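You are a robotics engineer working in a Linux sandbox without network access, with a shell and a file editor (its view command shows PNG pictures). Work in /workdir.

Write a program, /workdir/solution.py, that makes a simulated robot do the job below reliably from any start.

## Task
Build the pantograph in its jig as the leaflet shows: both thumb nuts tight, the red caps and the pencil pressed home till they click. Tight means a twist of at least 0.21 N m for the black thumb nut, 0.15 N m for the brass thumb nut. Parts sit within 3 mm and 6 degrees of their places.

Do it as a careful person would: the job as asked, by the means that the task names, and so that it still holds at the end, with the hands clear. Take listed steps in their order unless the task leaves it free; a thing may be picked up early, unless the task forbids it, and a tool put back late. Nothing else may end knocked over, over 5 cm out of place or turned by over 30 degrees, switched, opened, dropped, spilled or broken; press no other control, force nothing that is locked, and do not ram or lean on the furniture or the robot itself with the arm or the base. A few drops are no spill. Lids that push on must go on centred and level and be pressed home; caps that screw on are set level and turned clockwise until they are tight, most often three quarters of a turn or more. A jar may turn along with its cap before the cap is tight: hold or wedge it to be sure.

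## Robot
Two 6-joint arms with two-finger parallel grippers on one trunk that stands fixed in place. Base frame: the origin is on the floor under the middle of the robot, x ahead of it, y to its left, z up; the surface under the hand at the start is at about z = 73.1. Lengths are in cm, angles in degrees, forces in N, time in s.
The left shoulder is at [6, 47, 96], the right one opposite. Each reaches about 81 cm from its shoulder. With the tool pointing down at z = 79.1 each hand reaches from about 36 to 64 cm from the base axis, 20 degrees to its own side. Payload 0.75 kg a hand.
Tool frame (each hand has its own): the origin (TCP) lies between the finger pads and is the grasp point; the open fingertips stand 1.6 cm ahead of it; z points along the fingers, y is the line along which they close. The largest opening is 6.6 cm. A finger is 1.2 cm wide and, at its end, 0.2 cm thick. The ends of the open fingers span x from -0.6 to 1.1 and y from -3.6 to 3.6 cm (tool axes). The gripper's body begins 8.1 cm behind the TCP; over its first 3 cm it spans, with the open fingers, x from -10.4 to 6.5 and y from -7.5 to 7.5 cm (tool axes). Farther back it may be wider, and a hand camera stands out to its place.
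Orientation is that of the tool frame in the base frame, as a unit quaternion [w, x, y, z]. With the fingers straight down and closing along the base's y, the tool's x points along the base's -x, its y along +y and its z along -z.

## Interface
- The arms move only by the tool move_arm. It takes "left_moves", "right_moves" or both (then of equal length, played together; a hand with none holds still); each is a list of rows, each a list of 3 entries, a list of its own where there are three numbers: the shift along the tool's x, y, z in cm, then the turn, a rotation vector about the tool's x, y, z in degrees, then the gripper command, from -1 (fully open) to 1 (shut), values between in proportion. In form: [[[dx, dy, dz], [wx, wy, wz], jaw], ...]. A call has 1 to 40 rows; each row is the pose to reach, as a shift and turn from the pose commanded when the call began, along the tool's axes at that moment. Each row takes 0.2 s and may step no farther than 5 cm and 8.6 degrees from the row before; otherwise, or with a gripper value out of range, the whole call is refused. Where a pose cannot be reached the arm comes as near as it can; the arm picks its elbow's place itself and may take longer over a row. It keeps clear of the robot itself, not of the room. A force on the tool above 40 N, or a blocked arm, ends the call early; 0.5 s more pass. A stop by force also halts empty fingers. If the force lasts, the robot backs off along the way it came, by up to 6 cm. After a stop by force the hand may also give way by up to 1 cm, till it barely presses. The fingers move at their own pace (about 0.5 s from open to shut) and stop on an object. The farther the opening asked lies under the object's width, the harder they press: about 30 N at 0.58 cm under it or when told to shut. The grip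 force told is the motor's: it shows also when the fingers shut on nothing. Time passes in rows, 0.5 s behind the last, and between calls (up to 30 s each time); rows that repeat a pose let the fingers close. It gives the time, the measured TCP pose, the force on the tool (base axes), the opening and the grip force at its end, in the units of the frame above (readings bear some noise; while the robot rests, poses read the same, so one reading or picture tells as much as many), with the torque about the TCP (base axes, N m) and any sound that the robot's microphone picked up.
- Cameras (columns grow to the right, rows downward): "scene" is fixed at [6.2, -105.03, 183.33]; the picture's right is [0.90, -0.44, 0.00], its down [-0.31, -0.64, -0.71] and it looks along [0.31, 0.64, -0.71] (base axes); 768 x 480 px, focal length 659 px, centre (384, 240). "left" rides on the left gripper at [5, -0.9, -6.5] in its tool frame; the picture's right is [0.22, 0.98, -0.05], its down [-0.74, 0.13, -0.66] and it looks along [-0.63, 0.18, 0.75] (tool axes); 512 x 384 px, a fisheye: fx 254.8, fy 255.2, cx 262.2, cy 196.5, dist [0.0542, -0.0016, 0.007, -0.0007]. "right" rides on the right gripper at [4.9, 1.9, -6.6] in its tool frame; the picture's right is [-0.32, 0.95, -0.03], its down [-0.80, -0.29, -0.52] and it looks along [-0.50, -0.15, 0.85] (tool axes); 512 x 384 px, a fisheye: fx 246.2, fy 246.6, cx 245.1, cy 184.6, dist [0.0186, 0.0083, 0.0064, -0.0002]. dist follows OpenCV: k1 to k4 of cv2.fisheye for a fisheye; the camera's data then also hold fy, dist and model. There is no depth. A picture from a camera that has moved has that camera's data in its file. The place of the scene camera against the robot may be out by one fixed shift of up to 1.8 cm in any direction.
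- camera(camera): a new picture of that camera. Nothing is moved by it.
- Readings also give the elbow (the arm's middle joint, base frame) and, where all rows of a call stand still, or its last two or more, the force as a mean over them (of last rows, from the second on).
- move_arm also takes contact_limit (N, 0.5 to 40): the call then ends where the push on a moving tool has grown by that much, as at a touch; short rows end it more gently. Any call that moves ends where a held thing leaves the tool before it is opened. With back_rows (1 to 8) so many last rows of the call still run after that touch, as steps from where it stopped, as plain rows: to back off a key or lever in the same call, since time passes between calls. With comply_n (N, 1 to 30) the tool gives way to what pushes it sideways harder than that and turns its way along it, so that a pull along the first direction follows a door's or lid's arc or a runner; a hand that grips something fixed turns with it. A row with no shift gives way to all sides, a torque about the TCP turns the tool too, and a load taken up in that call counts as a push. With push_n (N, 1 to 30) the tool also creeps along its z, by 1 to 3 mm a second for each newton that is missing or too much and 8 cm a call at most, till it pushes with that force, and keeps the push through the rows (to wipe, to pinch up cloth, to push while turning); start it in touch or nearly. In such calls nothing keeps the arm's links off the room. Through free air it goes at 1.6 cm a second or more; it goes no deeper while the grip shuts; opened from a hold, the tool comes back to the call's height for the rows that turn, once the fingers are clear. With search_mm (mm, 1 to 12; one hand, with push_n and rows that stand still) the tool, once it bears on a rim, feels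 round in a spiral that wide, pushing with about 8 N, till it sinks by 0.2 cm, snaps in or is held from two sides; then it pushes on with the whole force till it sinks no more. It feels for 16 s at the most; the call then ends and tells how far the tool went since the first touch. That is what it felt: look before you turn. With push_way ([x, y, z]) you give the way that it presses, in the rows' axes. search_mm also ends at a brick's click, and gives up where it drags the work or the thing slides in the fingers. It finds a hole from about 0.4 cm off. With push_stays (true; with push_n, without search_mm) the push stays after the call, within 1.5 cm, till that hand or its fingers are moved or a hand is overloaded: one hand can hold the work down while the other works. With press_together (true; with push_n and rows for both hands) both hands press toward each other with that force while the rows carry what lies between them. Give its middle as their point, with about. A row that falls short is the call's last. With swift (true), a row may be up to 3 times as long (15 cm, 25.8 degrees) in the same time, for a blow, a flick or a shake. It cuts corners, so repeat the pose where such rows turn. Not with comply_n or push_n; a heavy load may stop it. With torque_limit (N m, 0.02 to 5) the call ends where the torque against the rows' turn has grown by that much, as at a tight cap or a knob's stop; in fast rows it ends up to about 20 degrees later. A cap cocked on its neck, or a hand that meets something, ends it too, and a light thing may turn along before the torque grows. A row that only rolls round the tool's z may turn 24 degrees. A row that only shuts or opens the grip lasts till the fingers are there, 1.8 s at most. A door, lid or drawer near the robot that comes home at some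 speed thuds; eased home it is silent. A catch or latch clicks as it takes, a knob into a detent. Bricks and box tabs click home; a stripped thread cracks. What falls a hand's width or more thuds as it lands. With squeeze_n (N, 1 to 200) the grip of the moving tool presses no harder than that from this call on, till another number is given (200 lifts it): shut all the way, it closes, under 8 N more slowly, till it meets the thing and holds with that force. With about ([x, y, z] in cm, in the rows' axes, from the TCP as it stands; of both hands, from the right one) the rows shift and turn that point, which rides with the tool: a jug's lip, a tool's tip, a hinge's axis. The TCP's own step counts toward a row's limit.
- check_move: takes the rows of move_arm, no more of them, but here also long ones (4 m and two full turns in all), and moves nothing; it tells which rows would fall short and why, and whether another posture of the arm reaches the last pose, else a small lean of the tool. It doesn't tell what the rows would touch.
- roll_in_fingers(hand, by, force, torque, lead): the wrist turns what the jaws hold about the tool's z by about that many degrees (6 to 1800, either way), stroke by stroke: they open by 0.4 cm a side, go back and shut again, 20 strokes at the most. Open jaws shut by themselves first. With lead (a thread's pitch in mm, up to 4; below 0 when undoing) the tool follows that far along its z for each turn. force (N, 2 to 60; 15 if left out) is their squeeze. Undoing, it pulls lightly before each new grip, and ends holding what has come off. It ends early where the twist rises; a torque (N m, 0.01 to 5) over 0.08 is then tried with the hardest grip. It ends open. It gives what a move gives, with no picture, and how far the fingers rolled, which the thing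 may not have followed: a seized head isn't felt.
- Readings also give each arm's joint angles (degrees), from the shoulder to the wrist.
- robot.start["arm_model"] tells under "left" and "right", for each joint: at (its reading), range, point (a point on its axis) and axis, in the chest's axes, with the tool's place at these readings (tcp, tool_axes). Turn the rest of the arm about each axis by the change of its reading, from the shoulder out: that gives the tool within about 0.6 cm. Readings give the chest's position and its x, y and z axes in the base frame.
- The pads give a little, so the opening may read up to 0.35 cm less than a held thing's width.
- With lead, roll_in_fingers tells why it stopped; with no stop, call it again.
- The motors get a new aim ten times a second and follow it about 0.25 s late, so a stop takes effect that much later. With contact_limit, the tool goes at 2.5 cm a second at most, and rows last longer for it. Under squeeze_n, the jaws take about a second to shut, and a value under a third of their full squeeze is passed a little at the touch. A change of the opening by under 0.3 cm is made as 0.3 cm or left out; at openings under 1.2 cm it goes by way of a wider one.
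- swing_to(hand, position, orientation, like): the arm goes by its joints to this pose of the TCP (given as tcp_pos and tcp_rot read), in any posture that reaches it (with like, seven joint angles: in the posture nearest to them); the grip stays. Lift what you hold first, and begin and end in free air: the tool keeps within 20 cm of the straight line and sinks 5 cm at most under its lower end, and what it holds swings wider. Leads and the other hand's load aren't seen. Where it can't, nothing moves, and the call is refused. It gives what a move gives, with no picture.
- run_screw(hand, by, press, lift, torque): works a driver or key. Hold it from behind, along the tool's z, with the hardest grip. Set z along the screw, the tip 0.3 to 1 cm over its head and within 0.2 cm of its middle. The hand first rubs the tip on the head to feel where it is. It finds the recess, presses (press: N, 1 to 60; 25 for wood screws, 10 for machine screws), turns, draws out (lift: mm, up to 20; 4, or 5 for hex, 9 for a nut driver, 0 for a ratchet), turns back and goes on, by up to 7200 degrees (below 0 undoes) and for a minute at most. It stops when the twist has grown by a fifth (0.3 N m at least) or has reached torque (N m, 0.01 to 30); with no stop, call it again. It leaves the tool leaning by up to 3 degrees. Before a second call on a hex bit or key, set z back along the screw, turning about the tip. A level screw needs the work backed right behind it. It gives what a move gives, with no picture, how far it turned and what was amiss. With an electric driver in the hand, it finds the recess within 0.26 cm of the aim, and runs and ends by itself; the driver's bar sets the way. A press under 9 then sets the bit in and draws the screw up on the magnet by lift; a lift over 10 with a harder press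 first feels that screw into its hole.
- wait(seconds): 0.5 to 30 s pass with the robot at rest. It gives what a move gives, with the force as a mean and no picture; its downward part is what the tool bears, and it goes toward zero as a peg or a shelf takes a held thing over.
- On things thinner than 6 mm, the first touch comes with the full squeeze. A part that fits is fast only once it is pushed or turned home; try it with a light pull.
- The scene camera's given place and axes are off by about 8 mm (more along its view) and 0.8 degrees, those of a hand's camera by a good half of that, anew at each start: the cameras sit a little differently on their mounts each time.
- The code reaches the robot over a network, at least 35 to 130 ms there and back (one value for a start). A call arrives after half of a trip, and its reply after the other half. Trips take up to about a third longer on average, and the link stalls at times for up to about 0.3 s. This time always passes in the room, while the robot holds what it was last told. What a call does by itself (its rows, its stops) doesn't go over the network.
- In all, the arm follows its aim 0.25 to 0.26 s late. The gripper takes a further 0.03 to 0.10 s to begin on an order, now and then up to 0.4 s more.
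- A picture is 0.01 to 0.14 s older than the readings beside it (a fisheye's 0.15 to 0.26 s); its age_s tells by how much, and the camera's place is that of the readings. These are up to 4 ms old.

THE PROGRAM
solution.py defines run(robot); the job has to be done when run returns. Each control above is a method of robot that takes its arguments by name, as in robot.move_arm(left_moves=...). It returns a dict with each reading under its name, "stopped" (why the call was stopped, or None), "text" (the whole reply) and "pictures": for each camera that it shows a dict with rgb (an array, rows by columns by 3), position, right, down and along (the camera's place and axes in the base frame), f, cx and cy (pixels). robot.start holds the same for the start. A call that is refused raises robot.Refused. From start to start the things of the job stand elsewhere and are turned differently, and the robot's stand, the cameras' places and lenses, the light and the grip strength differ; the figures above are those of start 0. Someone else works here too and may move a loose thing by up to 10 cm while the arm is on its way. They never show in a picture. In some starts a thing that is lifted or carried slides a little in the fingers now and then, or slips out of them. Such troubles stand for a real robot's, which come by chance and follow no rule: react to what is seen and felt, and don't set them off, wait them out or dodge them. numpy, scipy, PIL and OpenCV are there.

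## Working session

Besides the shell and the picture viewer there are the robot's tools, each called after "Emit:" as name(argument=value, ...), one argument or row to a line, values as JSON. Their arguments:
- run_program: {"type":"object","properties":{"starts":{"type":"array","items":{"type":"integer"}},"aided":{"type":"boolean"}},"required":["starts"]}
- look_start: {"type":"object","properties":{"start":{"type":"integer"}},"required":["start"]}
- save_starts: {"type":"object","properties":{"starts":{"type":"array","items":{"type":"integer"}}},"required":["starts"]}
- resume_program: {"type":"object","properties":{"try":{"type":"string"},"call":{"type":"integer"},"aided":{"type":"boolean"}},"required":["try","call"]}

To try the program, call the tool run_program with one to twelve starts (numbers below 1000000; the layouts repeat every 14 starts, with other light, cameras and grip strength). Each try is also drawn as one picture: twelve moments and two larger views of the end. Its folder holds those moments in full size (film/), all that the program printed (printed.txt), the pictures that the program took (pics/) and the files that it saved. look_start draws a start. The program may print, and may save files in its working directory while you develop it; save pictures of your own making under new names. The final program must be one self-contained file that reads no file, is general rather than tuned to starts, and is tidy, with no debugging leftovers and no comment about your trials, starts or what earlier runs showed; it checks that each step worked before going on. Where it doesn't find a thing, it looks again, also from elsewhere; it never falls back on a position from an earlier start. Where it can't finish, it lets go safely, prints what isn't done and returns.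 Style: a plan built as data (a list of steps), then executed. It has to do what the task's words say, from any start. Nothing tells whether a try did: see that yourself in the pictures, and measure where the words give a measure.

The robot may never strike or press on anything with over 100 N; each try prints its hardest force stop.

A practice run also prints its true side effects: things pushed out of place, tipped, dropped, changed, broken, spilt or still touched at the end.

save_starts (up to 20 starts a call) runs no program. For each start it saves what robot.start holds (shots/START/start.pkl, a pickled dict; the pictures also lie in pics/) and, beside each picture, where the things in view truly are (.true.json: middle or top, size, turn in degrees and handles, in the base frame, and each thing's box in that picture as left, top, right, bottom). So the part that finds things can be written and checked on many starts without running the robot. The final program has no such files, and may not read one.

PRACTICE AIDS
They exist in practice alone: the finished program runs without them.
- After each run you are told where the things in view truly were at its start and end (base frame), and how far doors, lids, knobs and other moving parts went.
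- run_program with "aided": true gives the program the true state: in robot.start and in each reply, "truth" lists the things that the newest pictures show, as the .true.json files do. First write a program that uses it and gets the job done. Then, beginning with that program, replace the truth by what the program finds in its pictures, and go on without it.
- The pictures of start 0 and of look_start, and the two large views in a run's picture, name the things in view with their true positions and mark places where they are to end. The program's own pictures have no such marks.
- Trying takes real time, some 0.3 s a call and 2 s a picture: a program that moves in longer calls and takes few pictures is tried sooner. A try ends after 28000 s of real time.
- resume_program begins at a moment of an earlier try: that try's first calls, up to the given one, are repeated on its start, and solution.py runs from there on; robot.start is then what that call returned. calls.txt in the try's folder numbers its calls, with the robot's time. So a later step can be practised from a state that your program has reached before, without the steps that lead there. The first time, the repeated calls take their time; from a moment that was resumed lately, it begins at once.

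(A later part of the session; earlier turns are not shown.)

```bash
cd /workdir && cat src/60_cell.py src/70_planner.py | cut -c1-220
```

```text
# --------------------------------------------------- moving about, and finding

KIT = {"right": ["red cap"] * 3 + ["pencil stand", "pencil", "brass thumb nut", "tracer stand", "tracer pin",
                                   "black thumb nut", "anchor block"] + ["pivot pin"] * 3,
       "left": ["pencil bar", "anchor bar", "short bar", "short bar"]}
AMPLE = 3.                               # clearances are not told apart beyond this
DETOURS = [(0, 0), (2.5, 0), (5, 0), (2.5, 7), (8, 0), (6, 7), (2.5, 15), (12, 0), (9, 15), (17, 0),
           (5, 25), (13, 25), (24, 10)]      # how far a way rises, and how far it is drawn in


def resting(across, yaw, height=.04, tip=.01):
    """The slack of a thing that lies on a level top."""
    return np.diag([across, across, height, tip, tip, yaw])


class Cell(Rig):
    """All that is known about the things on the table, and how to get round among them."""

    def __init__(self, robot):
        super().__init__(robot)
        self.parts, self.stands, self.walls, self.trays = [], [], [], {}
        self.random = np.random.default_rng(0)

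    def things(self, *skip):
        """What stands on the table at a known place."""
        every = [self.jig, *self.trays.values(), *self.stands, *self.parts]
        return [thing for thing in every if thing.T is not None and thing not in skip]

    def around(self, thing):
        """What might hide a part of the thing."""
        return [other for other in self.things(thing) if other not in self.trays.values()
                and length(other.middle - thing.middle) < other.solid.radius + thing.solid.radius + 5]

    def ground(self, spots):
        """The points of the table, the trays, the jig's plate or the linkage at the given x and y."""
        spots = np.c_[spots[:, :2], np.full(len(spots), self.table + .1)]
        level = np.full(len(spots), self.table)
        slabs = [(slab, 0) for slab in (self.jig, *self.trays.values())]
        slabs += [(bar, BAR * self.scale) for bar in self.parts if bar.built and bar.name.endswith("bar")]
        for slab, top in slabs:
            planes = slab.solid.planes[0]
            under = apply(inv(slab.T), spots) * (1, 1, 0) + (top - .1) * Z
            on = (under @ planes[:, :3].T + planes[:, 3]).max(1) < 0
            level[on] = np.maximum(level[on], slab.T[2, 3] + top)
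        return np.c_[spots[:, :2], level]

    # ---- keeping clear

    def gaps(self, bodies, things, floor=0.):
        """For each pose of the (solid, poses) bodies, their distance from the table and the things."""
        gaps = np.full(len(bodies[0][1]), AMPLE)
        clouds = [apply(thing.T, thing.solid.cloud) for thing in things]
        for solid, poses in bodies:
            corners = apply(poses, solid.corners)
            low, high = corners.min(1) - AMPLE, corners.max(1) + AMPLE
            gaps = np.minimum(gaps, corners[..., 2].min(1) - self.table - floor)
            for thing, cloud in zip(things, clouds):
                near = np.flatnonzero((gaps > 0) & ((low < cloud.max(0)) & (high > cloud.min(0))).all(1))
                for i in np.array_split(near, len(near) // 200 + 1) if len(near) else ():
                    first = thing.solid.distance(apply(inv(thing.T), corners[i])).min(1)
                    close = cloud[((cloud > low[i].min(0)) & (cloud < high[i].max(0))).all(1)]
                    second = solid.distance(apply(inv(poses[i]), close)).min(1, initial=AMPLE)
                    gaps[i] = np.minimum(gaps[i], np.minimum(first, second))
        return gaps

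    def clearance(self, arm, q, things, floor=0.):
        """How far the arm and its load keep from the things at each row of joint angles."""
        bodies = arm.bodies(q, max(arm.width, arm.opening))
        if arm.held:
            bodies.append((arm.held.solid, arm.tool_at(q) @ arm.grip))
        return self.gaps(bodies, things, floor)

    def obstacles(self, arm):
        return self.things(arm.held) + self.walls + self.limbs(self.other(arm))

    def way_to(self, arm, q):
        """Joint angles that go up, across as low and far out as is clear, and down to q; with their clearance."""
        ends, ways = np.array([arm.q, q]), []
        heights = arm.tool_at(ends)[:, 2, 3]
        for rise, back in DETOURS:
            up, down = (arm.shift(end, Z * max(heights.min() + rise - z, least))
                        for end, z, least in zip(ends, heights, (0, 1.5)))
            for leg in up, down:
                out = (arm.tool_at(leg[-1])[:3, 3] - SHOULDER[arm.side]) * (1, 1, 0)
                leg += arm.shift(leg[-1], -unit(out) * np.clip(length(out) - 38, 0, back))[1:]
            path = np.array([*up, *between(up[-1], down[-1]), *down[-2::-1]])
            spots = arm.tool_at(path)[:, :2, 3]
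            aloft = (length(spots - spots[0]) > .6) & (length(spots - spots[-1]) > .6)
            across = np.zeros(len(path), bool)
            across[len(up) - 1:len(path) - len(down) + 1] = aloft.any() or np.abs(q - arm.q).max() > 12
            gap = min(self.clearance(arm, path[aloft | across], self.things(arm.held)).min(initial=AMPLE),
                      self.clearance(arm, path[across], self.walls).min(initial=AMPLE),
                      self.clearance(arm, path[1:], self.limbs(self.other(arm)), -np.inf).min())
            ways.append((gap, path[1:]))
            if gap > 2:
                break
        return max(ways, key=lambda way: way[0])

    def travel(self, arm, q, rest=1, first=False):
        """Goes to q by a clear way; if this arm comes `first`, the other makes room for it."""
        if arm.adrift:
            arm.follow(arm.shift(arm.q, 4 * Z)[1:])
            arm.swing(arm.aim)
        gap, path = self.way_to(arm, q)
        if gap < 2 and first and not self.other(arm).held:
            self.park(self.other(arm))
            gap, path = self.way_to(arm, q)
        if gap < .8:
            raise Failed(f"the {arm.side} arm finds no clear way")
        arm.trim[:] = 0
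        if not arm.follow(path, rest):
            raise Failed(f"the {arm.side} arm was stopped on its way")

    def parked(self, arm):
        return np.abs(arm.q - PARKED)[:3].max() < 6

    def park(self, arm):
        if not self.parked(arm):
            self.travel(arm, PARKED, rest=0)

    # ---- looking

    def viewpoint(self, arm, points, distance, views=(), floor=0., skip=()):
        """A clear posture that shows the points, from elsewhere than the given views and not too flatly."""
        target = points.mean(0)
        q = self.facing(arm, target, *self.random.uniform(
            (distance, -80, -25, -100), (distance + 12, 80, 70, 100), (1500, 4)).T)
        q = q[arm.reaches(q) & (q[:, 4] > 8) & (q[:, 2] > 28) & (np.abs(q[:, 5]) < 120)]
        tools = arm.tool_at(q)
        eyes = (tools @ arm.mount)[:, :3, 3]
        worth = distance / length(eyes - target) - np.abs(q - arm.q).max(1) / 600
        worth -= np.maximum(0, np.ptp(points[:, :2], axis=0).max()**.5 / 8 - unit(eyes - target)[:, 2]) * 2
        if views:
            taken = unit(np.array([view.T[:3, 3] for view in views]) - target)
            worth += length(np.cross(unit(eyes - target)[:, None], taken)).min(1)
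        lowest = np.minimum(apply(tools, PALM.corners)[..., 2].min(1), tools[:, 2, 3] - 2)
        order = [i for i in np.argsort(-worth) if lowest[i] > self.table + floor]
        blockers = [thing for thing in self.things(*skip) + self.limbs(self.other(arm))
                    if length(thing.middle - target) < thing.solid.radius + 12]
        sway = [Thing("limb", limb.solid, raised(limb.T, by)) for limb in self.limbs(self.other(arm)) for by in (-3, 4)]
        best, most = None, -np.inf
        for first in range(0, len(order), 40):
            batch = np.array(order[first:first + 40])
            if worth[batch[0]] < most + .25:
                break
            for i in batch[self.clearance(arm, q[batch], self.obstacles(arm) + sway) > 2.6]:
                fingers = [Thing("limb", *body) for body in arm.bodies(q[i], arm.opening)[:2]]
                hidden = np.any([thing.hides(eyes[i], points) for thing in blockers + fingers], 0).mean()
                if worth[i] - 1.5 * hidden > most and self.way_to(arm, q[i])[0] > 1.5:
                    best, most = q[i], worth[i] - 1.5 * hidden
        if best is None:
            raise Failed(f"the {arm.side} hand finds no place to look from")
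        return best

    def look(self, arm, points, distance, count, views=(), **how):
        """The given views and so many new ones."""
        views = list(views)
        for _ in range(count):
            self.travel(arm, self.viewpoint(arm, points, distance, views, **how), rest=2)
            views.append(self.picture(arm))
        return views

    def confirm(self, views, thing, least=.55):
        """Fits the thing within its slack; if the views don't bear that out, leaves it as it was."""
        before, others, solid = thing.T, self.around(thing), thing.solid
        for last in (False, False, True):
            for view in views:
                view.T = view.reckoned
            fit(views, [thing], others, [grope(views, thing, others)])
            if last or not thing.name.endswith("bar") or thing.match < .25:
                break
            # A bar's long edges fit anywhere along it, so its holes and ends are sought by themselves.
            slid = thing.T @ pose(np.outer(np.r_[0:8:.1, -8:0:.1], X))
            scores = edge_score(views, solid, slid, 0, within=.85 * self.scale) + colour_score(views, solid, slid)
            if scores.max() < scores[0] + .08:
                break
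            thing.T = slid[scores.argmax()]
        if thing.match > least and thing.seen > 12:
            return True
        thing.T = before
        return False

    def find_tray(self, views, side):
        """Outlines the blue tray that the views show, with the rails that run across it."""
        grid = np.stack(np.meshgrid(np.arange(20, 100, .25), np.arange(-80, 80, .25)), -1)
        spots = np.c_[grid.reshape(-1, 2), np.full(grid.size // 2, self.table + BOARD * self.scale)]
        blue, count = 0, 1e-6
        for view in views:
            at, shown = view.index(view.project(spots))
            blue, count = blue + shown * (likeness(view.tint[at], COLOURS["board"]) > .4), count + shown
        blue = (blue / count > .5) & (self.jig.solid.distance(apply(inv(self.jig.T), spots)) > .5)
        blue &= (spots[:, 1] > self.jig.T[1, 3]) == (side == "left")
        mask = cv2.morphologyEx(np.uint8(blue).reshape(grid.shape[:2]), cv2.MORPH_OPEN, np.ones((4, 4)))
        _, labels = cv2.connectedComponents(cv2.dilate(mask, np.ones((15, 15))))
        sizes = np.bincount(labels[mask > 0], minlength=1)
        if sizes.max() < 500:
            return None
        inside = grid[(labels == sizes.argmax()) & (mask > 0)]
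        middle, (long, wide), angle = cv2.minAreaRect(np.float32(inside))
        if long < wide:
            long, wide, angle = wide, long, angle + 90
        T = pose((*middle, spots[0, 2])) @ turn(2, angle)
        pieces = [("board", box(long / 2, wide / 2, (-BOARD * self.scale, 0)))]
        filled, stops = np.histogram((inside - middle) @ T[:2, 0], np.arange(1.5 - long / 2, long / 2 - 1.5, .3))
        if side == "left":
            ends = stops[np.flatnonzero(np.diff(np.r_[0, filled < .3 * np.median(filled), 0]))]
            pieces += [("tube", box(span, wide / 2, (0, (RAIL - BOARD) * self.scale)))
                       for span in ends.reshape(-1, 2)]
        self.trays[side] = Thing("tray", Solid(pieces), T)
        return self.trays[side]

    def candidates(self, views, solid, stances, centre, reach, count):
        """The poses round the centre at which the views show most of the solid's colours and edges."""
        step = .3 if solid.radius < 6 else .6
        offsets = np.stack(np.meshgrid(*[np.arange(-reach, reach, step)] * 2), -1).reshape(-1, 2)
        spots = self.ground(centre[:2] + offsets[length(offsets) < reach])
        tints, found = np.unique(solid.inner_tints, axis=0)[:, None], []
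        for view in views:
            view.dull(self.ground(view.on_level(self.table + .3))[:, 2] == self.table, "table")
        for stance in stances:
            cores, shows = spots + apply(stance, solid.balance)[2] * Z, 0
            for view in views:
                at, shown = view.index(view.project(cores))
                shows = shows + likeness(view.tint[at], tints).max(0) * view.odd[at] * shown
            for part in set(self.things()) & set(self.parts):
                shows *= part.solid.distance(apply(inv(part.T), cores)) > .15
            likely = np.argsort(-shows)[:min(2000, 60 + (shows > .3 * shows.max()).sum())]
            for heading in solid.headings(stance, min(20, 45 / solid.radius)):
                poses = pose(spots[likely]) @ heading
                found.append((colour_score(views, solid, poses), poses))
        enough = .6 * max(scores.max() for scores, _ in found)
        for scores, poses in found:
            tiles = np.where(scores > enough, np.floor(poses[:, :2, 3] / 6) @ (1, 100), np.nan)
            for tile in np.unique(tiles[scores > enough]):
                scores[tiles == tile] += 2.5 * edge_score(views, solid, poses[tiles == tile], 1)
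        scores, poses = map(np.concatenate, zip(*found))
        marks, chosen = apply(poses, np.array([solid.middle, solid.middle + Z])), []
        for _ in range(count):
            k = scores.argmax()
            chosen.append(poses[k])
            scores[length(marks - marks[k]).max(1) < max(.8, solid.radius / 6)] = 0
        return chosen

    def search(self, views, thing, centre, reach, misses, upright=False):
        """Seeks a thing round the centre, the less choosy the more often it was missed; returns whether it is found."""
        solid, thing.T, thing.sought = thing.solid, None, centre
        stances = [pose(POINTED.get(thing.name, 0) * self.scale * Z)] + solid.stances[1:] * (not upright)
        if thing.name.endswith("bar"):
            stances = [pose((RAIL - BOARD) * self.scale * Z)] + stances[:1] * (not upright)
        best, most = None, .6 if thing in self.stands or thing.name in POINTED else .72 - .045 * misses
        for T in self.candidates(views, solid, stances, centre, reach, 3 + 2 * len(stances)):
            for spin in (0, 180) if thing.name == "pencil bar" else (0,):
                trial = Thing(thing.name, solid, T @ turn(2, spin))
                trial.slack = resting(.25, .5 / solid.radius, .08, .04 if thing.name == "pencil" else .01)
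                if thing.name.endswith("bar") and self.confirm(views, trial, .25):
                    trial.slack /= 2
                if self.confirm(views, trial, .35) and not self.clashes(trial):
                    worth = trial.match + .3 * colour_score(views, solid, trial.T)
                    if thing.name == "pencil bar":
                        worth += self.detail(views, trial, lambda p: p[:, 2] > 1)[2].mean() - .55
                    if worth > most:
                        best, most = trial, worth
            if most > 1.05:
                break
        if best:
            thing.T, thing.match = best.T, best.match
            if thing.name == "anchor bar" and self.bore(views, thing, 1) > self.bore(views, thing, -1):
                thing.T = thing.T @ turn(2, 180)
        thing.astray = not best
        return bool(best)

    def clashes(self, thing):
        """Whether the thing would take up the room of a known part."""
        inside = apply(thing.T, thing.solid.inner)
        return any((part.solid.distance(apply(inv(part.T), inside)) < 0).mean() > .25
                   for part in self.parts if part.T is not None)

    def bore(self, views, bar, end):
        """The radius that the views show for the hole at one end of a long bar."""
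        middle = (end * PITCH * self.scale, 0)
        points, offsets, weights = self.detail(views, bar, lambda p: length(p[:, :2] - middle) < .6)
        return np.average(np.append(length(points[:, :2] - middle) - offsets, .4 * self.scale),
                          weights=np.append(weights, .1))

    def detail(self, views, thing, chosen):
        """The chosen edge points of the thing, with how far outside them the views' edges lie, and how surely."""
        found = [(np.zeros((1, 3)), [0], [0])]
        for view in views:
            edges = view.edges(thing.solid, thing.T, spacing=1)
            edges = Edges(*(column[chosen(edges.points)] for column in edges))
            if len(edges.points):
                offset, weight = view.offsets(view.project(edges.points, thing.T), edges, 1.3)
                pixel = length(apply(thing.T, edges.points) - view.T[:3, 3]) / view.focal[0]
                found.append((edges.points, offset * pixel, weight))
        return [np.concatenate(column) for column in zip(*found)]

    def fence(self):
        """Walls off the robot's platform, and the leaflet's room behind the jig up to the trays."""
        apex = apply(self.jig.T, np.append(STATIONS["apex"], -PLATE) * self.scale)
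        wings = []
        for side, sign in (("left", 1), ("right", -1)):
            width = 22
            if side in self.trays:
                tray = apply(self.trays[side].T, self.trays[side].solid.cloud) - apex
                width = (sign * tray[tray[:, 0] > 6, 1]).min(initial=38) - 1
            wings.append(np.array([(x, y, z) for y in (0, sign * width) for z in (0, 29)
                                   for x in (3.4 - abs(y) / 9 + z / 4, 26)]))
        self.walls = [Thing("platform", PLATFORM, np.eye(4)),
                      Thing("leaflet", Solid([("white", wing) for wing in wings]), pose(apex))]

    def survey(self):
        """Finds the two trays and everything on them."""
        solids = make_parts(self.scale)
        self.fence()
        for arm in self.arms:
            sought = [Thing(name, solids[name], None) for name in KIT[arm.side]]
            for thing in sought:
                (self.stands if thing.name.endswith("stand") else self.parts).append(thing)
            for k, (x, y) in enumerate(((54, 38), (42, 46), (62, 32))):
                centre = np.array([x, y * np.sign(SHOULDER[arm.side][1]), self.table])
                self.travel(arm, self.facing(arm, centre, 40, 0, 15, 0), rest=2)
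                views = [self.picture(arm)]
                for corner in (0, 0), (.5, .4), (-.5, .4), (-.5, -.4), (.5, -.4), None:
                    tray = self.find_tray(views, arm.side)
                    if tray:
                        self.fence()
                        centre = tray.T[:3, 3]
                    if tray and corner:
                        spot = apply(tray.T, np.append(tray.solid.high[:2] * corner, 2))
                        views = self.look(arm, spot[None], 24, 1, views, floor=13)
                if arm.side in self.trays and all([self.search(views, thing, centre, 19 + 4 * k, k, k == 0)
                                                   for thing in sought if thing.T is None]):
                    break
            self.park(arm)


# ------------------------------------------------------------ choosing grasps

SLOT = 1.3                               # how much wider than a part the fingers open round it
HOP = 7.                                 # the cost of setting a part down and taking it anew
Hop = namedtuple("Hop", "arm grasp width to")
# A pose to let a part go in, with how far its top then leans away from the arm, and what speaks against it.
Goal = namedtuple("Goal", "T cant cost", defaults=(0, 0))


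def canted(arm, goal):
    return nudge(goal.T, np.r_[0, 0, 0, arm.outward(goal.T)[:, 1] * np.radians(goal.cant)])


def strain(arm, q, tools):
    """What speaks against postures: a stretched arm moves jerkily, a straight wrist unsteadily."""
    lean = 180 - tilt(tools)
    terms = [(55 - q[..., 2]) / 16, (q[..., 1] - 64) / 5, (15 - q[..., 4]) / 15, (abs(q[..., 3]) - 45) / 25,
             lean / 45, abs(q[..., 5]) / 120, (abs(q[..., 5]) - 150) / 10, abs(tools[..., 2, 1]) * 5]
    cost = sum(np.maximum(term, 0)**2 for term in terms)
    return np.where(arm.reaches(q) & (lean < 75) & (q[..., 4] > -12), cost, np.inf)


def spun(arm, solid, T):
    """The poses that the solid's symmetry makes the same as T; a round one's start square to the arm."""
    if solid.symmetry == ROUND:
        way = (T[:3, 3] - SHOULDER[arm.side]) * (1, 1, 0) if abs(T[2, 2]) > .85 else Z
        T = T @ turn(2, bearing(T[:3, :3].T @ way))
    return T @ solid.spins


class Planner(Cell):
    """Finds the grasps, and the halts on the table between them, that take a part to its place."""

    def hindrance(self, arm, q, tools, widths, things):
        """The cost of postures in which the fingers stand open round a part."""
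        cost = strain(arm, q, tools)
        for width in np.unique(widths):
            some = (cost < 25) & (widths == width)
            if some.any():
                bodies = arm.bodies(q[some], width + SLOT)
                fingers = self.gaps(bodies[:2] + arm.bodies(q[some], width)[:2], things)
                palm = self.gaps(bodies[2:3], things + self.walls)
                cost[some] += np.where((fingers > .1) & (palm > .3), .25 / np.maximum(fingers, .1)
                                       + 1.2 / np.maximum(palm, .3), np.inf)
        return np.where(cost < 25, cost, np.inf)

    def grasp_costs(self, arm, part, T, things):
        """For each grasp of the part at T, the cost and the tool pose of its best spin."""
        solid = part.solid
        tools = spun(arm, solid, T) @ solid.grasps[:, None]
        cost = self.hindrance(arm, arm.joints_for(tools), tools, solid.widths[:, None], things)
        return cost.min(1) + solid.costs / 2, tools[np.arange(len(cost)), cost.argmin(1)]

    def halts(self, part):
        """Places on the free table before the jig, which both arms reach, to set the part down in."""
        solid = part.solid
        spots = self.ground(np.array([(x, y) for y in (0, -5, 5, -10, 10) for x in (33, 30, 36)]))
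        stances = solid.stances[part.name in POINTED:1 if tilt(part.T) < 20 else None]
        things, goals = self.things(part) + self.walls, []
        for stance in stances:
            for heading in solid.headings(stance, 30):
                gaps = self.gaps([(solid, pose(spots) @ heading)], things, floor=-np.inf)
                if gaps.max() > 1.5:
                    goals.append(Goal(pose(spots[gaps.argmax()]) @ heading))
        return goals

    def next_hop(self, part, goals):
        """The first hop of the best route to one of the goals."""
        things, halts = self.things(part), self.halts(part)
        here, tools = zip(*(self.grasp_costs(arm, part, part.T, things) for arm in self.arms))
        costs = np.array([[self.grasp_costs(arm, part, canted(arm, goal), near)[0] for arm in self.arms]
                          for some, near in ((goals, things), (halts, [self.jig])) for goal in some])
        to_go = np.array([goal.cost for goal in goals] + [np.inf] * len(halts))
        for _ in range(3):
            onward = (costs + to_go[:, None, None]).min(0)
            to_go[len(goals):] = HOP + (costs[len(goals):] + onward).min((1, 2))
        total = np.array(here) + costs + to_go[:, None, None]
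        total += self.random.uniform(0, 1.5 * part.setbacks, total.shape[1:])
        if not np.isfinite(total.min()):
            raise Failed(f"no grasp takes the {part.name} to its place")
        to, side, k = np.unravel_index(total.argmin(), total.shape)
        return Hop(self.arms[side], inv(part.T) @ tools[side][k], part.solid.widths[k],
                   halts[to - len(goals)] if to >= len(goals) else None)

    def placing(self, arm, goals):
        """Of the goals, in all the turns that are as good, the one best reached with the part as it is held."""
        poses = np.array([spun(arm, arm.held.solid, canted(arm, goal)) for goal in goals])
        if arm.held.solid.symmetry == ROUND:
            poses = poses @ turn(2, 90 - bearing(arm.grip[1, :3]))
        for short in (0, .2, .4, .8, 1.5):
            tools = pose(-short * arm.outward(goals[0].T)[:, 0]) @ poses @ inv(arm.grip)
            q = arm.joints_for(tools)
            cost = np.minimum(self.hindrance(arm, q, tools, np.array(arm.width), self.things(arm.held)),
                              strain(arm, q, tools) + 25) + np.array([[goal.cost] for goal in goals])
            if np.isfinite(cost.min()):
                k, spin = np.unravel_index(cost.argmin(), cost.shape)
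                return goals[k]._replace(T=goals[k].T @ inv(canted(arm, goals[k])) @ poses[k, spin])
        raise Failed(f"the {arm.held.name} cannot reach its place as it is held")
```

```bash
cd /workdir && cat src/80_handling.py src/85_fasten.py | cut -c1-220
```

```text
# ---------------------------------------------------------------- handling


class Handler(Planner):
    """Takes parts up, carries them and lets them go."""

    def hover(self, arm, T, grip, height):
        """Brings `grip` that high over T, with the shoulder already as it should be at T."""
        tool = T @ inv(grip)
        inward = unit(SHOULDER[arm.side] - tool[:3, 3])
        starts = arm.joints_for(pose(np.outer([0, .5, 1, 2, 4], inward)) @ tool)
        starts = starts[np.isfinite(starts).all(1)]
        if not len(starts):
            raise Failed(f"the {arm.side} arm is too short")
        q = starts[0]
        if abs(q[4]) < 10:
            q = q + q[3] * np.array([0, 0, 0, -1, 0, 1])
        q[1] = min(q[1], HIGHEST[1] + arm.offsets[1])
        q = arm.near(q, raised(T, height), grip=grip, hinge=turn(2, q[0])[:3, 1])
        self.travel(arm, q, rest=2, first=True)

    def refind(self, part):
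        """Looks for a part that is not where it was thought to be, ever more widely."""
        last = part.middle
        for misses, (reach, distance) in enumerate(((12, 22), (20, 28), (32, 34))):
            arm = min(self.arms, key=lambda arm: length(last - SHOULDER[arm.side]))
            self.park(self.other(arm))
            views = self.look(arm, self.ground(last[None]), distance, 4, floor=12, skip=[part])
            if self.search(views, part, last, reach, misses):
                return
        raise Failed(f"the {part.name} is nowhere to be seen")

    def grasp(self, part, hop):
        arm = hop.arm
        arm.opening = min(hop.width + SLOT, OPEN)
        self.hover(arm, part.T @ hop.grasp, np.eye(4), 2.5)
        part.slack = resting(.1, .12 / part.solid.radius, .03, .004)
        if not self.confirm([self.picture(arm)], part, .45):
            part.astray = True
            raise Failed(f"the {part.name} is not where it was")
        tip = pose(FINGERTIP)
        target = part.T @ hop.grasp @ tip
        arm.creep(raised(target, .4), tip, pace=.6)
        arm.settle(target, tip, .09, .1, tries=4)
        arm.fingers(0)
        if not hop.width - .7 < arm.width < hop.width + .25 or arm.width < .1:
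            arm.fingers(min(hop.width + SLOT, OPEN))
            part.astray = True
            raise Failed(f"the fingers missed the {part.name}")
        arm.held, arm.grip = part, inv(arm.tool) @ part.T
        arm.grip[1, 3] = 0
        part.T = arm.tool @ arm.grip
        print("   picked", arm.side, "w %.2f/%.2f" % (arm.width, hop.width), "m %.2f" % part.match, "lean %d" % (180 - tilt(hop.grasp)), apply(inv(arm.grip), FINGERTIP), apply(hop.grasp, FINGERTIP))  #D

    def take_hold(self, part, arms):
        """Grasps the part where it is, with whichever of the arms does that best."""
        costs, tools = map(np.array, zip(*(self.grasp_costs(arm, part, part.T, self.things(part)) for arm in arms)))
        if not np.isfinite(costs.min()):
            raise Failed(f"no hand gets at the {part.name}")
        side, k = np.unravel_index(costs.argmin(), costs.shape)
        self.grasp(part, Hop(arms[side], inv(part.T) @ tools[side, k], part.solid.widths[k], None))
        return arms[side]

    def in_hand(self, arm, views):
        """Finds how the held part sits in the fingers: about as it did, or else slid a good way."""
        part, tool, fits = arm.held, arm.tool, []
        lever = part.T[:3, 3] - apply(tool, FINGERTIP - .4 * Z)
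        swing = min(1, 4 / part.solid.radius)
        for loose in (1, 4):
            shifts = [np.r_[shift, 0, 0, 0] for shift in (tool[:3, :3] * (.1 * loose, .05, .1 * loose)).T]
            spins = (tool[:3, :3] * (.03, .05 * loose, .03) * swing).T
            part.slack = np.array(shifts + [np.r_[np.cross(spin, lever), spin] for spin in spins]).T
            part.T = tool @ arm.grip
            if self.confirm(views, part, .5):
                fits.append((part.match - .015 * loose, part.T))
        if fits:
            part.match, part.T = max(fits, key=lambda found: found[0])
            arm.grip = inv(tool) @ part.T
        return bool(fits)

    def let_go(self, arm):
        arm.held = None
        arm.fingers(min(arm.width + SLOT, OPEN))

    def set_down(self, arm, goals):
        part, T = arm.held, self.placing(arm, goals).T
        self.hover(arm, T, arm.grip, 1.2)
        self.in_hand(arm, [self.picture(arm)])
        arm.settle(raised(T, .1), arm.grip, .3, .1, tries=3)
        self.let_go(arm)
        part.T = pose(np.append(part.T[:2, 3], T[2, 3]), T[:3, :3])
        arm.withdraw()
        self.park(arm)

    def fetch(self, part, goals):
        """Returns the arm that holds the part in a grasp with which it reaches a goal."""
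        for _ in range(4):
            if part.astray:
                self.refind(part)
            hop = self.next_hop(part, goals)
            self.grasp(part, hop)
            hop.arm.creep(raised(part.T, 4.6 if part.name == "pencil" else 1.5), hop.arm.grip)
            if hop.to is None:
                return hop.arm
            self.set_down(hop.arm, [hop.to])
        raise Failed(f"the {part.name} does not come to lie as it should")


# --------------------------------------------------------------- making fast

TIGHT = {"brass thumb nut": .15, "black thumb nut": .21}     # N m
LEAN_COST = 1.2
THREAD = .1                                                  # how far a nut sinks in a turn


class Fastener(Handler):
    """Presses parts home and tightens nuts."""

    def touch(self, cap, arms):
        """Brings the shut fingertips of one of the arms down on a cap, as its `grip`; returns arm and pose."""
        top, leans, choices = pose(apply(cap.T, cap.solid.high * Z)), np.arange(0, 68, 1.5), []
        tips = FINGERTIP + np.outer(leans > 0, .4 * X)
        for arm, short in itertools.product(arms, (0, .2, .4, .6)):
            spot = pose(-short * arm.outward(top)[:, 0]) @ top
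            tools = spot @ leaning(bearing(top[:3, 3] - SHOULDER[arm.side]), leans, 0) @ pose(-tips)
            q = arm.joints_for(tools)
            costs = self.hindrance(arm, q, tools, np.array(0.), self.things(cap)) + 40 * short**2
            costs += np.fmax(q[:, 1] - arm.offsets[1] - 66, 0)**2
            choices.append((costs.min(), arm, tools[costs.argmin()], spot))
        cost, arm, tool, spot = min(choices, key=lambda choice: choice[0])
        if not np.isfinite(cost):
            raise Failed(f"no fingertip gets at the {cap.name}")
        arm.opening, arm.grip = 0, inv(tool) @ spot
        self.hover(arm, spot, arm.grip, 1.5)
        arm.settle(raised(spot, .3), arm.grip, .1, .2, tries=4)
        arm.creep(raised(spot, -.1), arm.grip, pace=.1)
        print("   touch", arm.side, arm.q.round(1), (arm.tool @ arm.grip - top)[:3, 3] @ arm.outward(top))  #D
        return arm, spot

    def push(self, arm, T):
        """Bears down ever harder, rocking a little so that nothing binds, till there is a click."""
        q, out = arm.q, 0
        for force in (5, 10, 14, 18, 22, 26, 29, 32):
            going = arm.bear([q] * 6, force, out + 5 * np.array([0, -1, -1, 1, 1, 0]))
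            drift = (arm.tool @ arm.grip - T)[:3, 3] @ arm.outward(T)
            print("   F%d" % force, "%.1f" % out, drift, (arm.force @ arm.outward(T)).round())  #D
            if not going or self.clicked() or arm.force[2] > 31 or length(drift) > .9:
                break
            out = np.clip(out - 15 * drift[0], -10, 10)
        arm.ease()

    def clicked(self):
        return any("snap" in arm.heard for arm in self.arms)

    def press_cap(self, cap, T):
        arm, top = self.touch(cap, self.arms)
        self.push(arm, top)
        arm.withdraw()
        return self.clicked()

    def press_pencil(self, pencil, T):
        """The pencil's bar would tip over its rest, so the left hand holds the linkage down meanwhile."""
        left, right = self.arms
        cap = max((part for part in self.parts if part.name == "red cap"), key=lambda part: part.T[1, 3])
        self.take_hold(pencil, [right])
        q = self.touch(cap, [left])[0].q
        for force in (5, 10, 14):
            left.bear([q] * 2, force)
        self.push(right, pencil.T)
        left.ease()
        left.withdraw()
        right.settle(pose((T - pencil.T)[:3, 3] * (1, 1, 0)) @ pencil.T, right.grip, .08, .3, tries=3)
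        self.let_go(right)
        right.withdraw()
        return self.clicked()

    def wrench(self, T):
        """The arm, and the nut's frame on its tool, that best suit turning a nut at T."""
        choices = []
        for arm, lean in itertools.product(self.arms, np.r_[0, 7.5:40:2.5]):
            axes = leaning(bearing(T[:3, 3] - SHOULDER[arm.side]), lean, 0)
            tool = pose(T[:3, 3] + .65 * Z) @ axes @ pose(-FINGERTIP)
            cost = strain(arm, arm.joints_for(tool), tool) + lean / 8 + LEAN_COST * (lean > 0)
            choices.append((cost, arm, inv(tool) @ T))
        return min(choices, key=lambda choice: choice[0])[1:]

    def tighten(self, arm, T, width):
        """Turns on by little steps while the fingers hold the nut well; yields the torques that it bears."""
        last = 0
        for q in arm.arc(arm.tool @ arm.grip, arm.grip, -3)[:25]:
            if not arm.bear([q] * 2, 10) or arm.width < width - .35 or (T - arm.tool @ arm.grip)[2, 3] > .5:
                return
            print("   twist %.2f w %.2f" % (arm.twist, arm.width))  #D
            yield (last + arm.twist) / 2
            last = arm.twist

    def screw(self, nut, T):
        """Runs a nut that sits on its stud down, stroke by stroke; returns whether it is tight with a margin."""
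        arm, grip = self.wrench(T)
        width, height, margin, tight = nut.solid.widths[0], nut.T[2, 3] - T[2, 3], 1.5, False
        self.park(self.other(arm))
        arm.opening, arm.grip = width + SLOT, grip
        while height > -.4 and not tight:
            place = raised(T, max(height, 0))
            if (arm.adrift or length((arm.tool @ grip - place)[:3, 3]) > 1
                    or abs(arm.q[1] - arm.joints_for(place @ inv(grip))[1]) > 2):
                self.hover(arm, place, grip, 2)
                arm.creep(raised(place, .5), grip)
            arm.follow(arm.arc(raised(place, .5), grip, 7.5))
            place = pose(place[:3, 3]) @ turn(2, bearing((arm.tool @ grip)[:3, 0]))
            arm.settle(place, grip, .12, .15, hinge=arm.hinge(arm.q, grip))
            arm.fingers(0)
            if abs(arm.width - width) > .4:
                nut.astray = True
                self.let_go(arm)
                raise Failed(f"the fingers missed the {nut.name}")
            stroke = arm.arc(raised(place, (arm.tool @ grip - place)[2, 3]), grip, -6)
            height -= THREAD * max(len(stroke), 8) / 60
            arm.trim[:] = 0
            if not arm.bear(stroke, 13, torque_limit=.1):
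                twists = [0]
                for twist in self.tighten(arm, T, width):
                    twists.append(twist - .03)
                    tight = twists[-1] > margin * TIGHT[nut.name]
                    if tight or len(twists) > 5 and max(twists) < .06:
                        break
                if max(twists) > TIGHT[nut.name]:
                    margin = max(margin - .2, 1.1)
            print("   stroke", len(stroke), difference(arm.tool @ grip, T)[:3], arm.q[[1, 2, 5]].round(1), "%.1f" % tilt(arm.tool @ grip), arm.force.round(), "%.2f" % arm.twist)  #D
            arm.ease()
            self.let_go(arm)
        arm.withdraw()
        return tight
```

```bash
cd /workdir && cat src/90_plan.py | cut -c1-220; cat dev/x9.py dev/x21.py dev/mk.sh
```

```text
# -------------------------------------------------------------------- the job

# The leaflet's steps: the part, the stations under its ends, and its height over the plate; how much
# higher it first meets what it goes into or onto; how much higher it rests till it is made fast, and by what.
Step = namedtuple("Step", "part stations height entry proud fasten", defaults=(0, None))
PLAN = [
    Step("anchor block", ["anchor"], 0, .62),
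    Step("tracer pin", ["tracer"], 0, .6),
    Step("pivot pin", ["apex"], 0, .845),
    Step("pivot pin", ["left"], 0, .845),
    Step("pivot pin", ["right"], 0, .845),
    Step("anchor bar", ["anchor", "apex"], DECK, 2.26),
    Step("short bar", ["tracer", "right"], DECK, 2.26),
    Step("short bar", ["tracer", "left"], DECK + BAR, 1.64),
    Step("pencil bar", ["apex", "pencil"], DECK + BAR, 1.64),
    Step("red cap", ["apex"], DECK + 2 * BAR, 1.03, .15, Fastener.press_cap),
    Step("red cap", ["left"], DECK + 2 * BAR, 1.03, .15, Fastener.press_cap),
    Step("red cap", ["right"], DECK + 2 * BAR, 1.03, .15, Fastener.press_cap),
    Step("brass thumb nut", ["tracer"], DECK + 2 * BAR, .86, .7, Fastener.screw),
    Step("black thumb nut", ["anchor"], DECK + BAR, 1., .84, Fastener.screw),
    Step("pencil", ["pencil"], .12, 3.98, .12, Fastener.press_pencil),
]


class Builder(Fastener):
    """Carries out the steps."""

    def place_of(self, step):
        ends = np.array([STATIONS[name] for name in step.stations])
        heading = bearing(ends[1] - ends[0]) if len(ends) > 1 else 90
        return self.jig.T @ pose(np.append(ends.mean(0), step.height) * self.scale) @ turn(2, heading)

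    def witness(self, arm, part, anew=True):
        """A view of the part from the hand that works on it, and one from the other hand."""
        other, views = self.other(arm), [self.picture(arm)]
        if not anew:
            return views + [self.picture(other)]
        points = apply(part.T, part.solid.inner)
        return self.look(other, points, 11 + part.solid.radius, 1, views, skip=[part])

    def st(self, arm, mouth, word):  #D
        d, axes = difference(arm.held.T, mouth), arm.outward(mouth)  #D
        print("   " + word, d[:3] @ axes, np.degrees(d[3:] @ axes).round(1), (arm.force @ axes).round())  #D
  #D
    def goals(self, step):
        """The ways to bring a part to its place.  Leaning towards the arm, it reaches a far place best."""
        ways = {"anchor block": [(.3, 4.5, 0)], "tracer pin": [(0, 5, 0)], "pencil": [(2.1, 0, 0)],
                "pivot pin": [(0, 9, 0), (.1, -10, 1), (.4, -12.5, 3)]
                + [(.8, -cant, cant / 2) for cant in np.arange(15, 38, 2.5)],
                "red cap": [(.3, 0, 0)] + [(.55, -cant, 2 + cant / 3) for cant in (2.5, 5, 7.5, 10, 12.5, 15)]}
        return [Goal(raised(self.place_of(step), high * self.scale), cant, cost)
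                for high, cant, cost in ways.get(step.part, [(step.proud + .15, 0, 0)])]

    def sweep(self, arm, mouth, cant):
        """Dips the held part's low edge into its socket and slides it to the wall; returns whether it sank."""
        axes, block = arm.outward(mouth), arm.held.name == "anchor block"
        aside = self.random.normal(0, .03)
        outs = (-.45, -.7, -.05) if block else (-.1, -.4, 0) if cant > 0 else (.15, .15, -.35)
        ups = (1. if arm.held.name in POINTED else .5, -.3, -.6)
        above, landed, swept = (pose(axes @ (out, aside, up)) @ mouth for out, up in zip(outs, ups))
        arm.settle(above, arm.grip, .1, .2)
        self.st(arm, mouth, "settled")  #D
        arm.creep(landed, arm.grip, pace=.2)
        self.st(arm, mouth, "landed")  #D
        arm.creep(swept, arm.grip, pace=.04)
        self.st(arm, mouth, "swept")  #D
        arm.creep(raised(mouth, -.7), arm.grip, pace=.1)
        self.st(arm, mouth, "sunk")  #D
        return (arm.held.T - mouth)[2, 3] < (-.35 if block else -.2)

    def tug(self, arm):
        """Whether the held part resists a light pull to the side."""
        start = arm.held.T
        axes = arm.outward(start)
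        arm.creep(pose(axes @ (0, 1, -.03)) @ start, arm.grip)
        moved = (arm.held.T - start)[:3, 3] @ axes[:, 1]
        print("   tug", (arm.held.T - start)[:3, 3] @ axes)  #D
        if moved < .3:
            arm.creep(start, arm.grip)
        return moved < .3

    def lower(self, arm, T):
        """Takes the held part down to T bit by bit, so as not to force it; returns whether it got there."""
        stalls = 0
        while stalls < 3:
            gap = (arm.held.T - T)[:3, 3]
            if length(gap[:2]) > .45 or gap[2] < .22:
                return length(gap[:2]) < .45
            arm.creep(raised(T, max(gap[2] - .7, -.1)), arm.grip, pace=.15)
            self.st(arm, T, "lower")  #D
            stalls += (arm.held.T - T)[2, 3] > gap[2] - .15
        return False

    def peck(self, arm, mouth):
        """Sets the held part on what it goes onto, a few times if need be; returns whether it went on.

        Pressed down, a part slides away from the arm, so it is landed short.  A nut that has caught
        its thread has hardly sunk, but would take the linkage along if it were lifted again.
        """
        part = arm.held
        ends = np.outer([-1, 1], X) * max(0, part.solid.high[0] - 1.7)
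        for spread in (0, .03, .05, .07):
            spot = pose(arm.outward(mouth) @ self.random.normal((-.1, 0, 0), (spread, spread, 0))) @ mouth
            arm.settle(raised(spot, .7 if part.name in TIGHT else .3), arm.grip, .08, .2, points=ends)
            self.st(arm, mouth, "settled")  #D
            for depth in (.15, .55):
                arm.creep(raised(spot, -depth), arm.grip, pace=.1)
                self.st(arm, mouth, "pecked")  #D
            sunk = (mouth - part.T)[2, 3]
            if (sunk > .04 or self.tug(arm)) if part.name in TIGHT else sunk > .23:
                return True
        return False

    def insert(self, arm, step):
        """Lowers the held part till it goes in; returns the pose that it is to have there."""
        part, seat = arm.held, self.place_of(step)[2, 3]
        clear = 1.7 if part.name in POINTED or part.solid.radius > 10 else 1.1
        for look in range(6):
            goal = self.placing(arm, self.goals(step))
            mouth = raised(canted(arm, goal), seat + step.entry * self.scale - goal.T[2, 3])
            self.hover(arm, canted(arm, goal), arm.grip, (mouth - goal.T)[2, 3] + clear)
            before = arm.grip
            seen = self.in_hand(arm, self.witness(arm, part, anew=look % 2 == 0))
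            print("   grip", difference(arm.grip, before) * [1, 1, 1, 57, 57, 57], "m %.2f" % part.match, arm.q.round(1), goal.cant, "" if seen else "in_hand failed")  #D
            if not seen and look < 2 or length(difference(arm.grip, before)[3:]) > .07:
                continue
            if step.height == 0:
                done = self.sweep(arm, mouth, goal.cant)
            else:
                done = self.peck(arm, mouth) and (part.name in TIGHT or self.lower(arm, canted(arm, goal)))
            if done:
                return raised(goal.T, seat - goal.T[2, 3])
        raise Failed(f"the {part.name} does not go in")

    def inspect(self, part, T, anew=False):
        """Looks for the part at about T: with the hands that are near, or else from new places."""
        part.T = raised(T, .1)
        part.slack = resting(.08, .1 / part.solid.radius, .3, .1 / max(part.solid.radius, 2))
        views = [self.picture(arm) for arm in self.arms if not anew and not self.parked(arm)]
        part.astray = len(views) < 2 or not self.confirm(views, part, .45)
        if part.astray:
            arm = min(self.arms, key=lambda arm: length(part.middle - SHOULDER[arm.side]))
            views = self.look(arm, apply(part.T, part.solid.inner), 11 + part.solid.radius,
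                              1 if views else 3, views, skip=[part])
            part.astray = not self.confirm(views, part, .45)
        print("   seated", not part.astray, "%.2f" % part.match, part.seen, difference(part.T, T) * [1, 1, 1, 57, 57, 57])  #D

    def sits(self, part, T):
        """Whether the part was last seen at T, or lower."""
        if part.astray:
            return False
        marks = np.array([-X, X, Z]) * (part.solid.high if part.solid.symmetry < ROUND else 2 * Z)
        gaps = apply(part.T, marks) - apply(T @ part.solid.spins, marks)
        return bool(((length(gaps[..., :2]) < .4) & (gaps[..., 2] < .2)).all(1).any())

    def recover(self):
        """Puts down what the hands still hold."""
        for arm in self.arms:
            if arm.held:
                self.set_down(arm, self.halts(arm.held))

    def attempt(self, step, part):
        """One go at a step, from whatever state the part is in; returns whether the step is done."""
        goal, proud = self.place_of(step), step.proud * self.scale
        begun = raised(goal, proud + .6 * (part.name in TIGHT))
        self.recover()
        if part.setbacks and length(part.middle - apply(goal, part.solid.middle)) < 5:
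            self.inspect(part, goal if part.fast else raised(goal, proud), anew=True)
        if not part.fast and not self.sits(part, begun):
            arm = self.fetch(part, self.goals(step))
            T = self.insert(arm, step)
            self.let_go(arm)
            arm.withdraw()
            self.inspect(part, raised(T, proud))
        if step.fasten and not part.fast and self.sits(part, begun):
            part.fast = step.fasten(self, part, goal)
            self.inspect(part, goal)
        return self.sits(part, goal) and (part.fast or not step.fasten)

    def carry_out(self, step):
        """Tries a step till it is seen to be done."""
        spare = [part for part in self.parts if part.name == step.part and not part.built]
        part = min(spare, key=lambda part: length(part.middle - self.place_of(step)[:3, 3]) + 100 * part.astray)
        for arm in self.arms:
            arm.heard = ""
        for part.setbacks in range(6):
            try:
                part.built, trouble = self.attempt(step, part), f"the {part.name} does not sit as it should"
            except (Failed, self.robot.Refused) as failure:
                trouble = str(failure)
            if part.built:
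                return
            print("   TROUBLE", step.stations, trouble)  #D
        raise Failed(trouble)

    def retire(self):
        """Empties the hands and takes them clear of the work."""
        for arm in sorted(self.arms, key=lambda arm: not arm.held) * 2:
            try:
                self.recover()
                self.park(arm)
            except (Failed, self.robot.Refused) as trouble:
                print("Clearing the hands:", trouble)
                if arm.held:
                    self.let_go(arm)


def run(robot):
    builder, steps = Builder(robot), list(PLAN)
    try:
        builder.calibrate()
        builder.survey()
        while steps:
            print(checkpoint(builder), steps[0].part, steps[0].stations)  #D
            builder.carry_out(steps[0])
            steps.pop(0)
        print(checkpoint(builder), "end")  #D
        print("The pantograph is built.")
    except (Failed, robot.Refused) as trouble:
        print("Stopped:", trouble)
        print("Not done:", ", ".join(f"{step.part} at {'-'.join(step.stations)}" for step in steps))
    builder.retire()
main=job
def tell(c,name,G,word=''):
    for a in c.arms:
        c.robot.camera(camera=a.side)
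        for t in c.robot.truth:
            if t['name']==name and length(np.array(t['centre'])-G[:3,3])<5:
                print('  TRUE',word,(np.array(t['centre'])-G[:3,3]),'tilt',t['tilt'],t['foot_top_z']); return
def main(robot):
    c=Builder(robot); c.calibrate(); c.survey(); print(checkpoint(c))
    st=PLAN[2]; G=c.place_of(st)
    p=min([p for p in c.parts if p.name==st.part],key=lambda p:length(p.middle-G[:3,3]))
    arm=c.fetch(p,c.goals(st))
    for look in range(3):
        goal=c.placing(arm,c.goals(st)); mouth=raised(canted(arm,goal),G[2,3]+st.entry*c.scale-goal.T[2,3])
        c.hover(arm,canted(arm,goal),arm.grip,(mouth-goal.T)[2,3]+1.2); before=arm.grip
        seen=c.in_hand(arm,c.witness(arm,p,anew=look==0))
        print('  grip',seen,difference(arm.grip,before)*[1,1,1,57,57,57],arm.q.round(1),goal.cant)
        if length(difference(arm.grip,before)[3:])<.04: break
    print(checkpoint(c))
    spot=pose(arm.outward(mouth)@(.08,0,0))@mouth
    arm.settle(raised(spot,.6),arm.grip,.12,.2); c.st(arm,mouth,'settled')
    for d in (.1,-.15,-.3):
        arm.creep(raised(spot,d),arm.grip,pace=.1); c.st(arm,mouth,'landed')
    tell(c,p.name,G,'held'); c.let_go(arm); tell(c,p.name,G,'free'); arm.withdraw(); robot.wait(seconds=20); tell(c,p.name,G,'later')
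    print(checkpoint(c))
#!/bin/bash
cd /workdir; cat src/*.py > dev/core.py; cat dev/core.py dev/harness.py "$@" > solution.py; python3 -m py_compile solution.py; date
```

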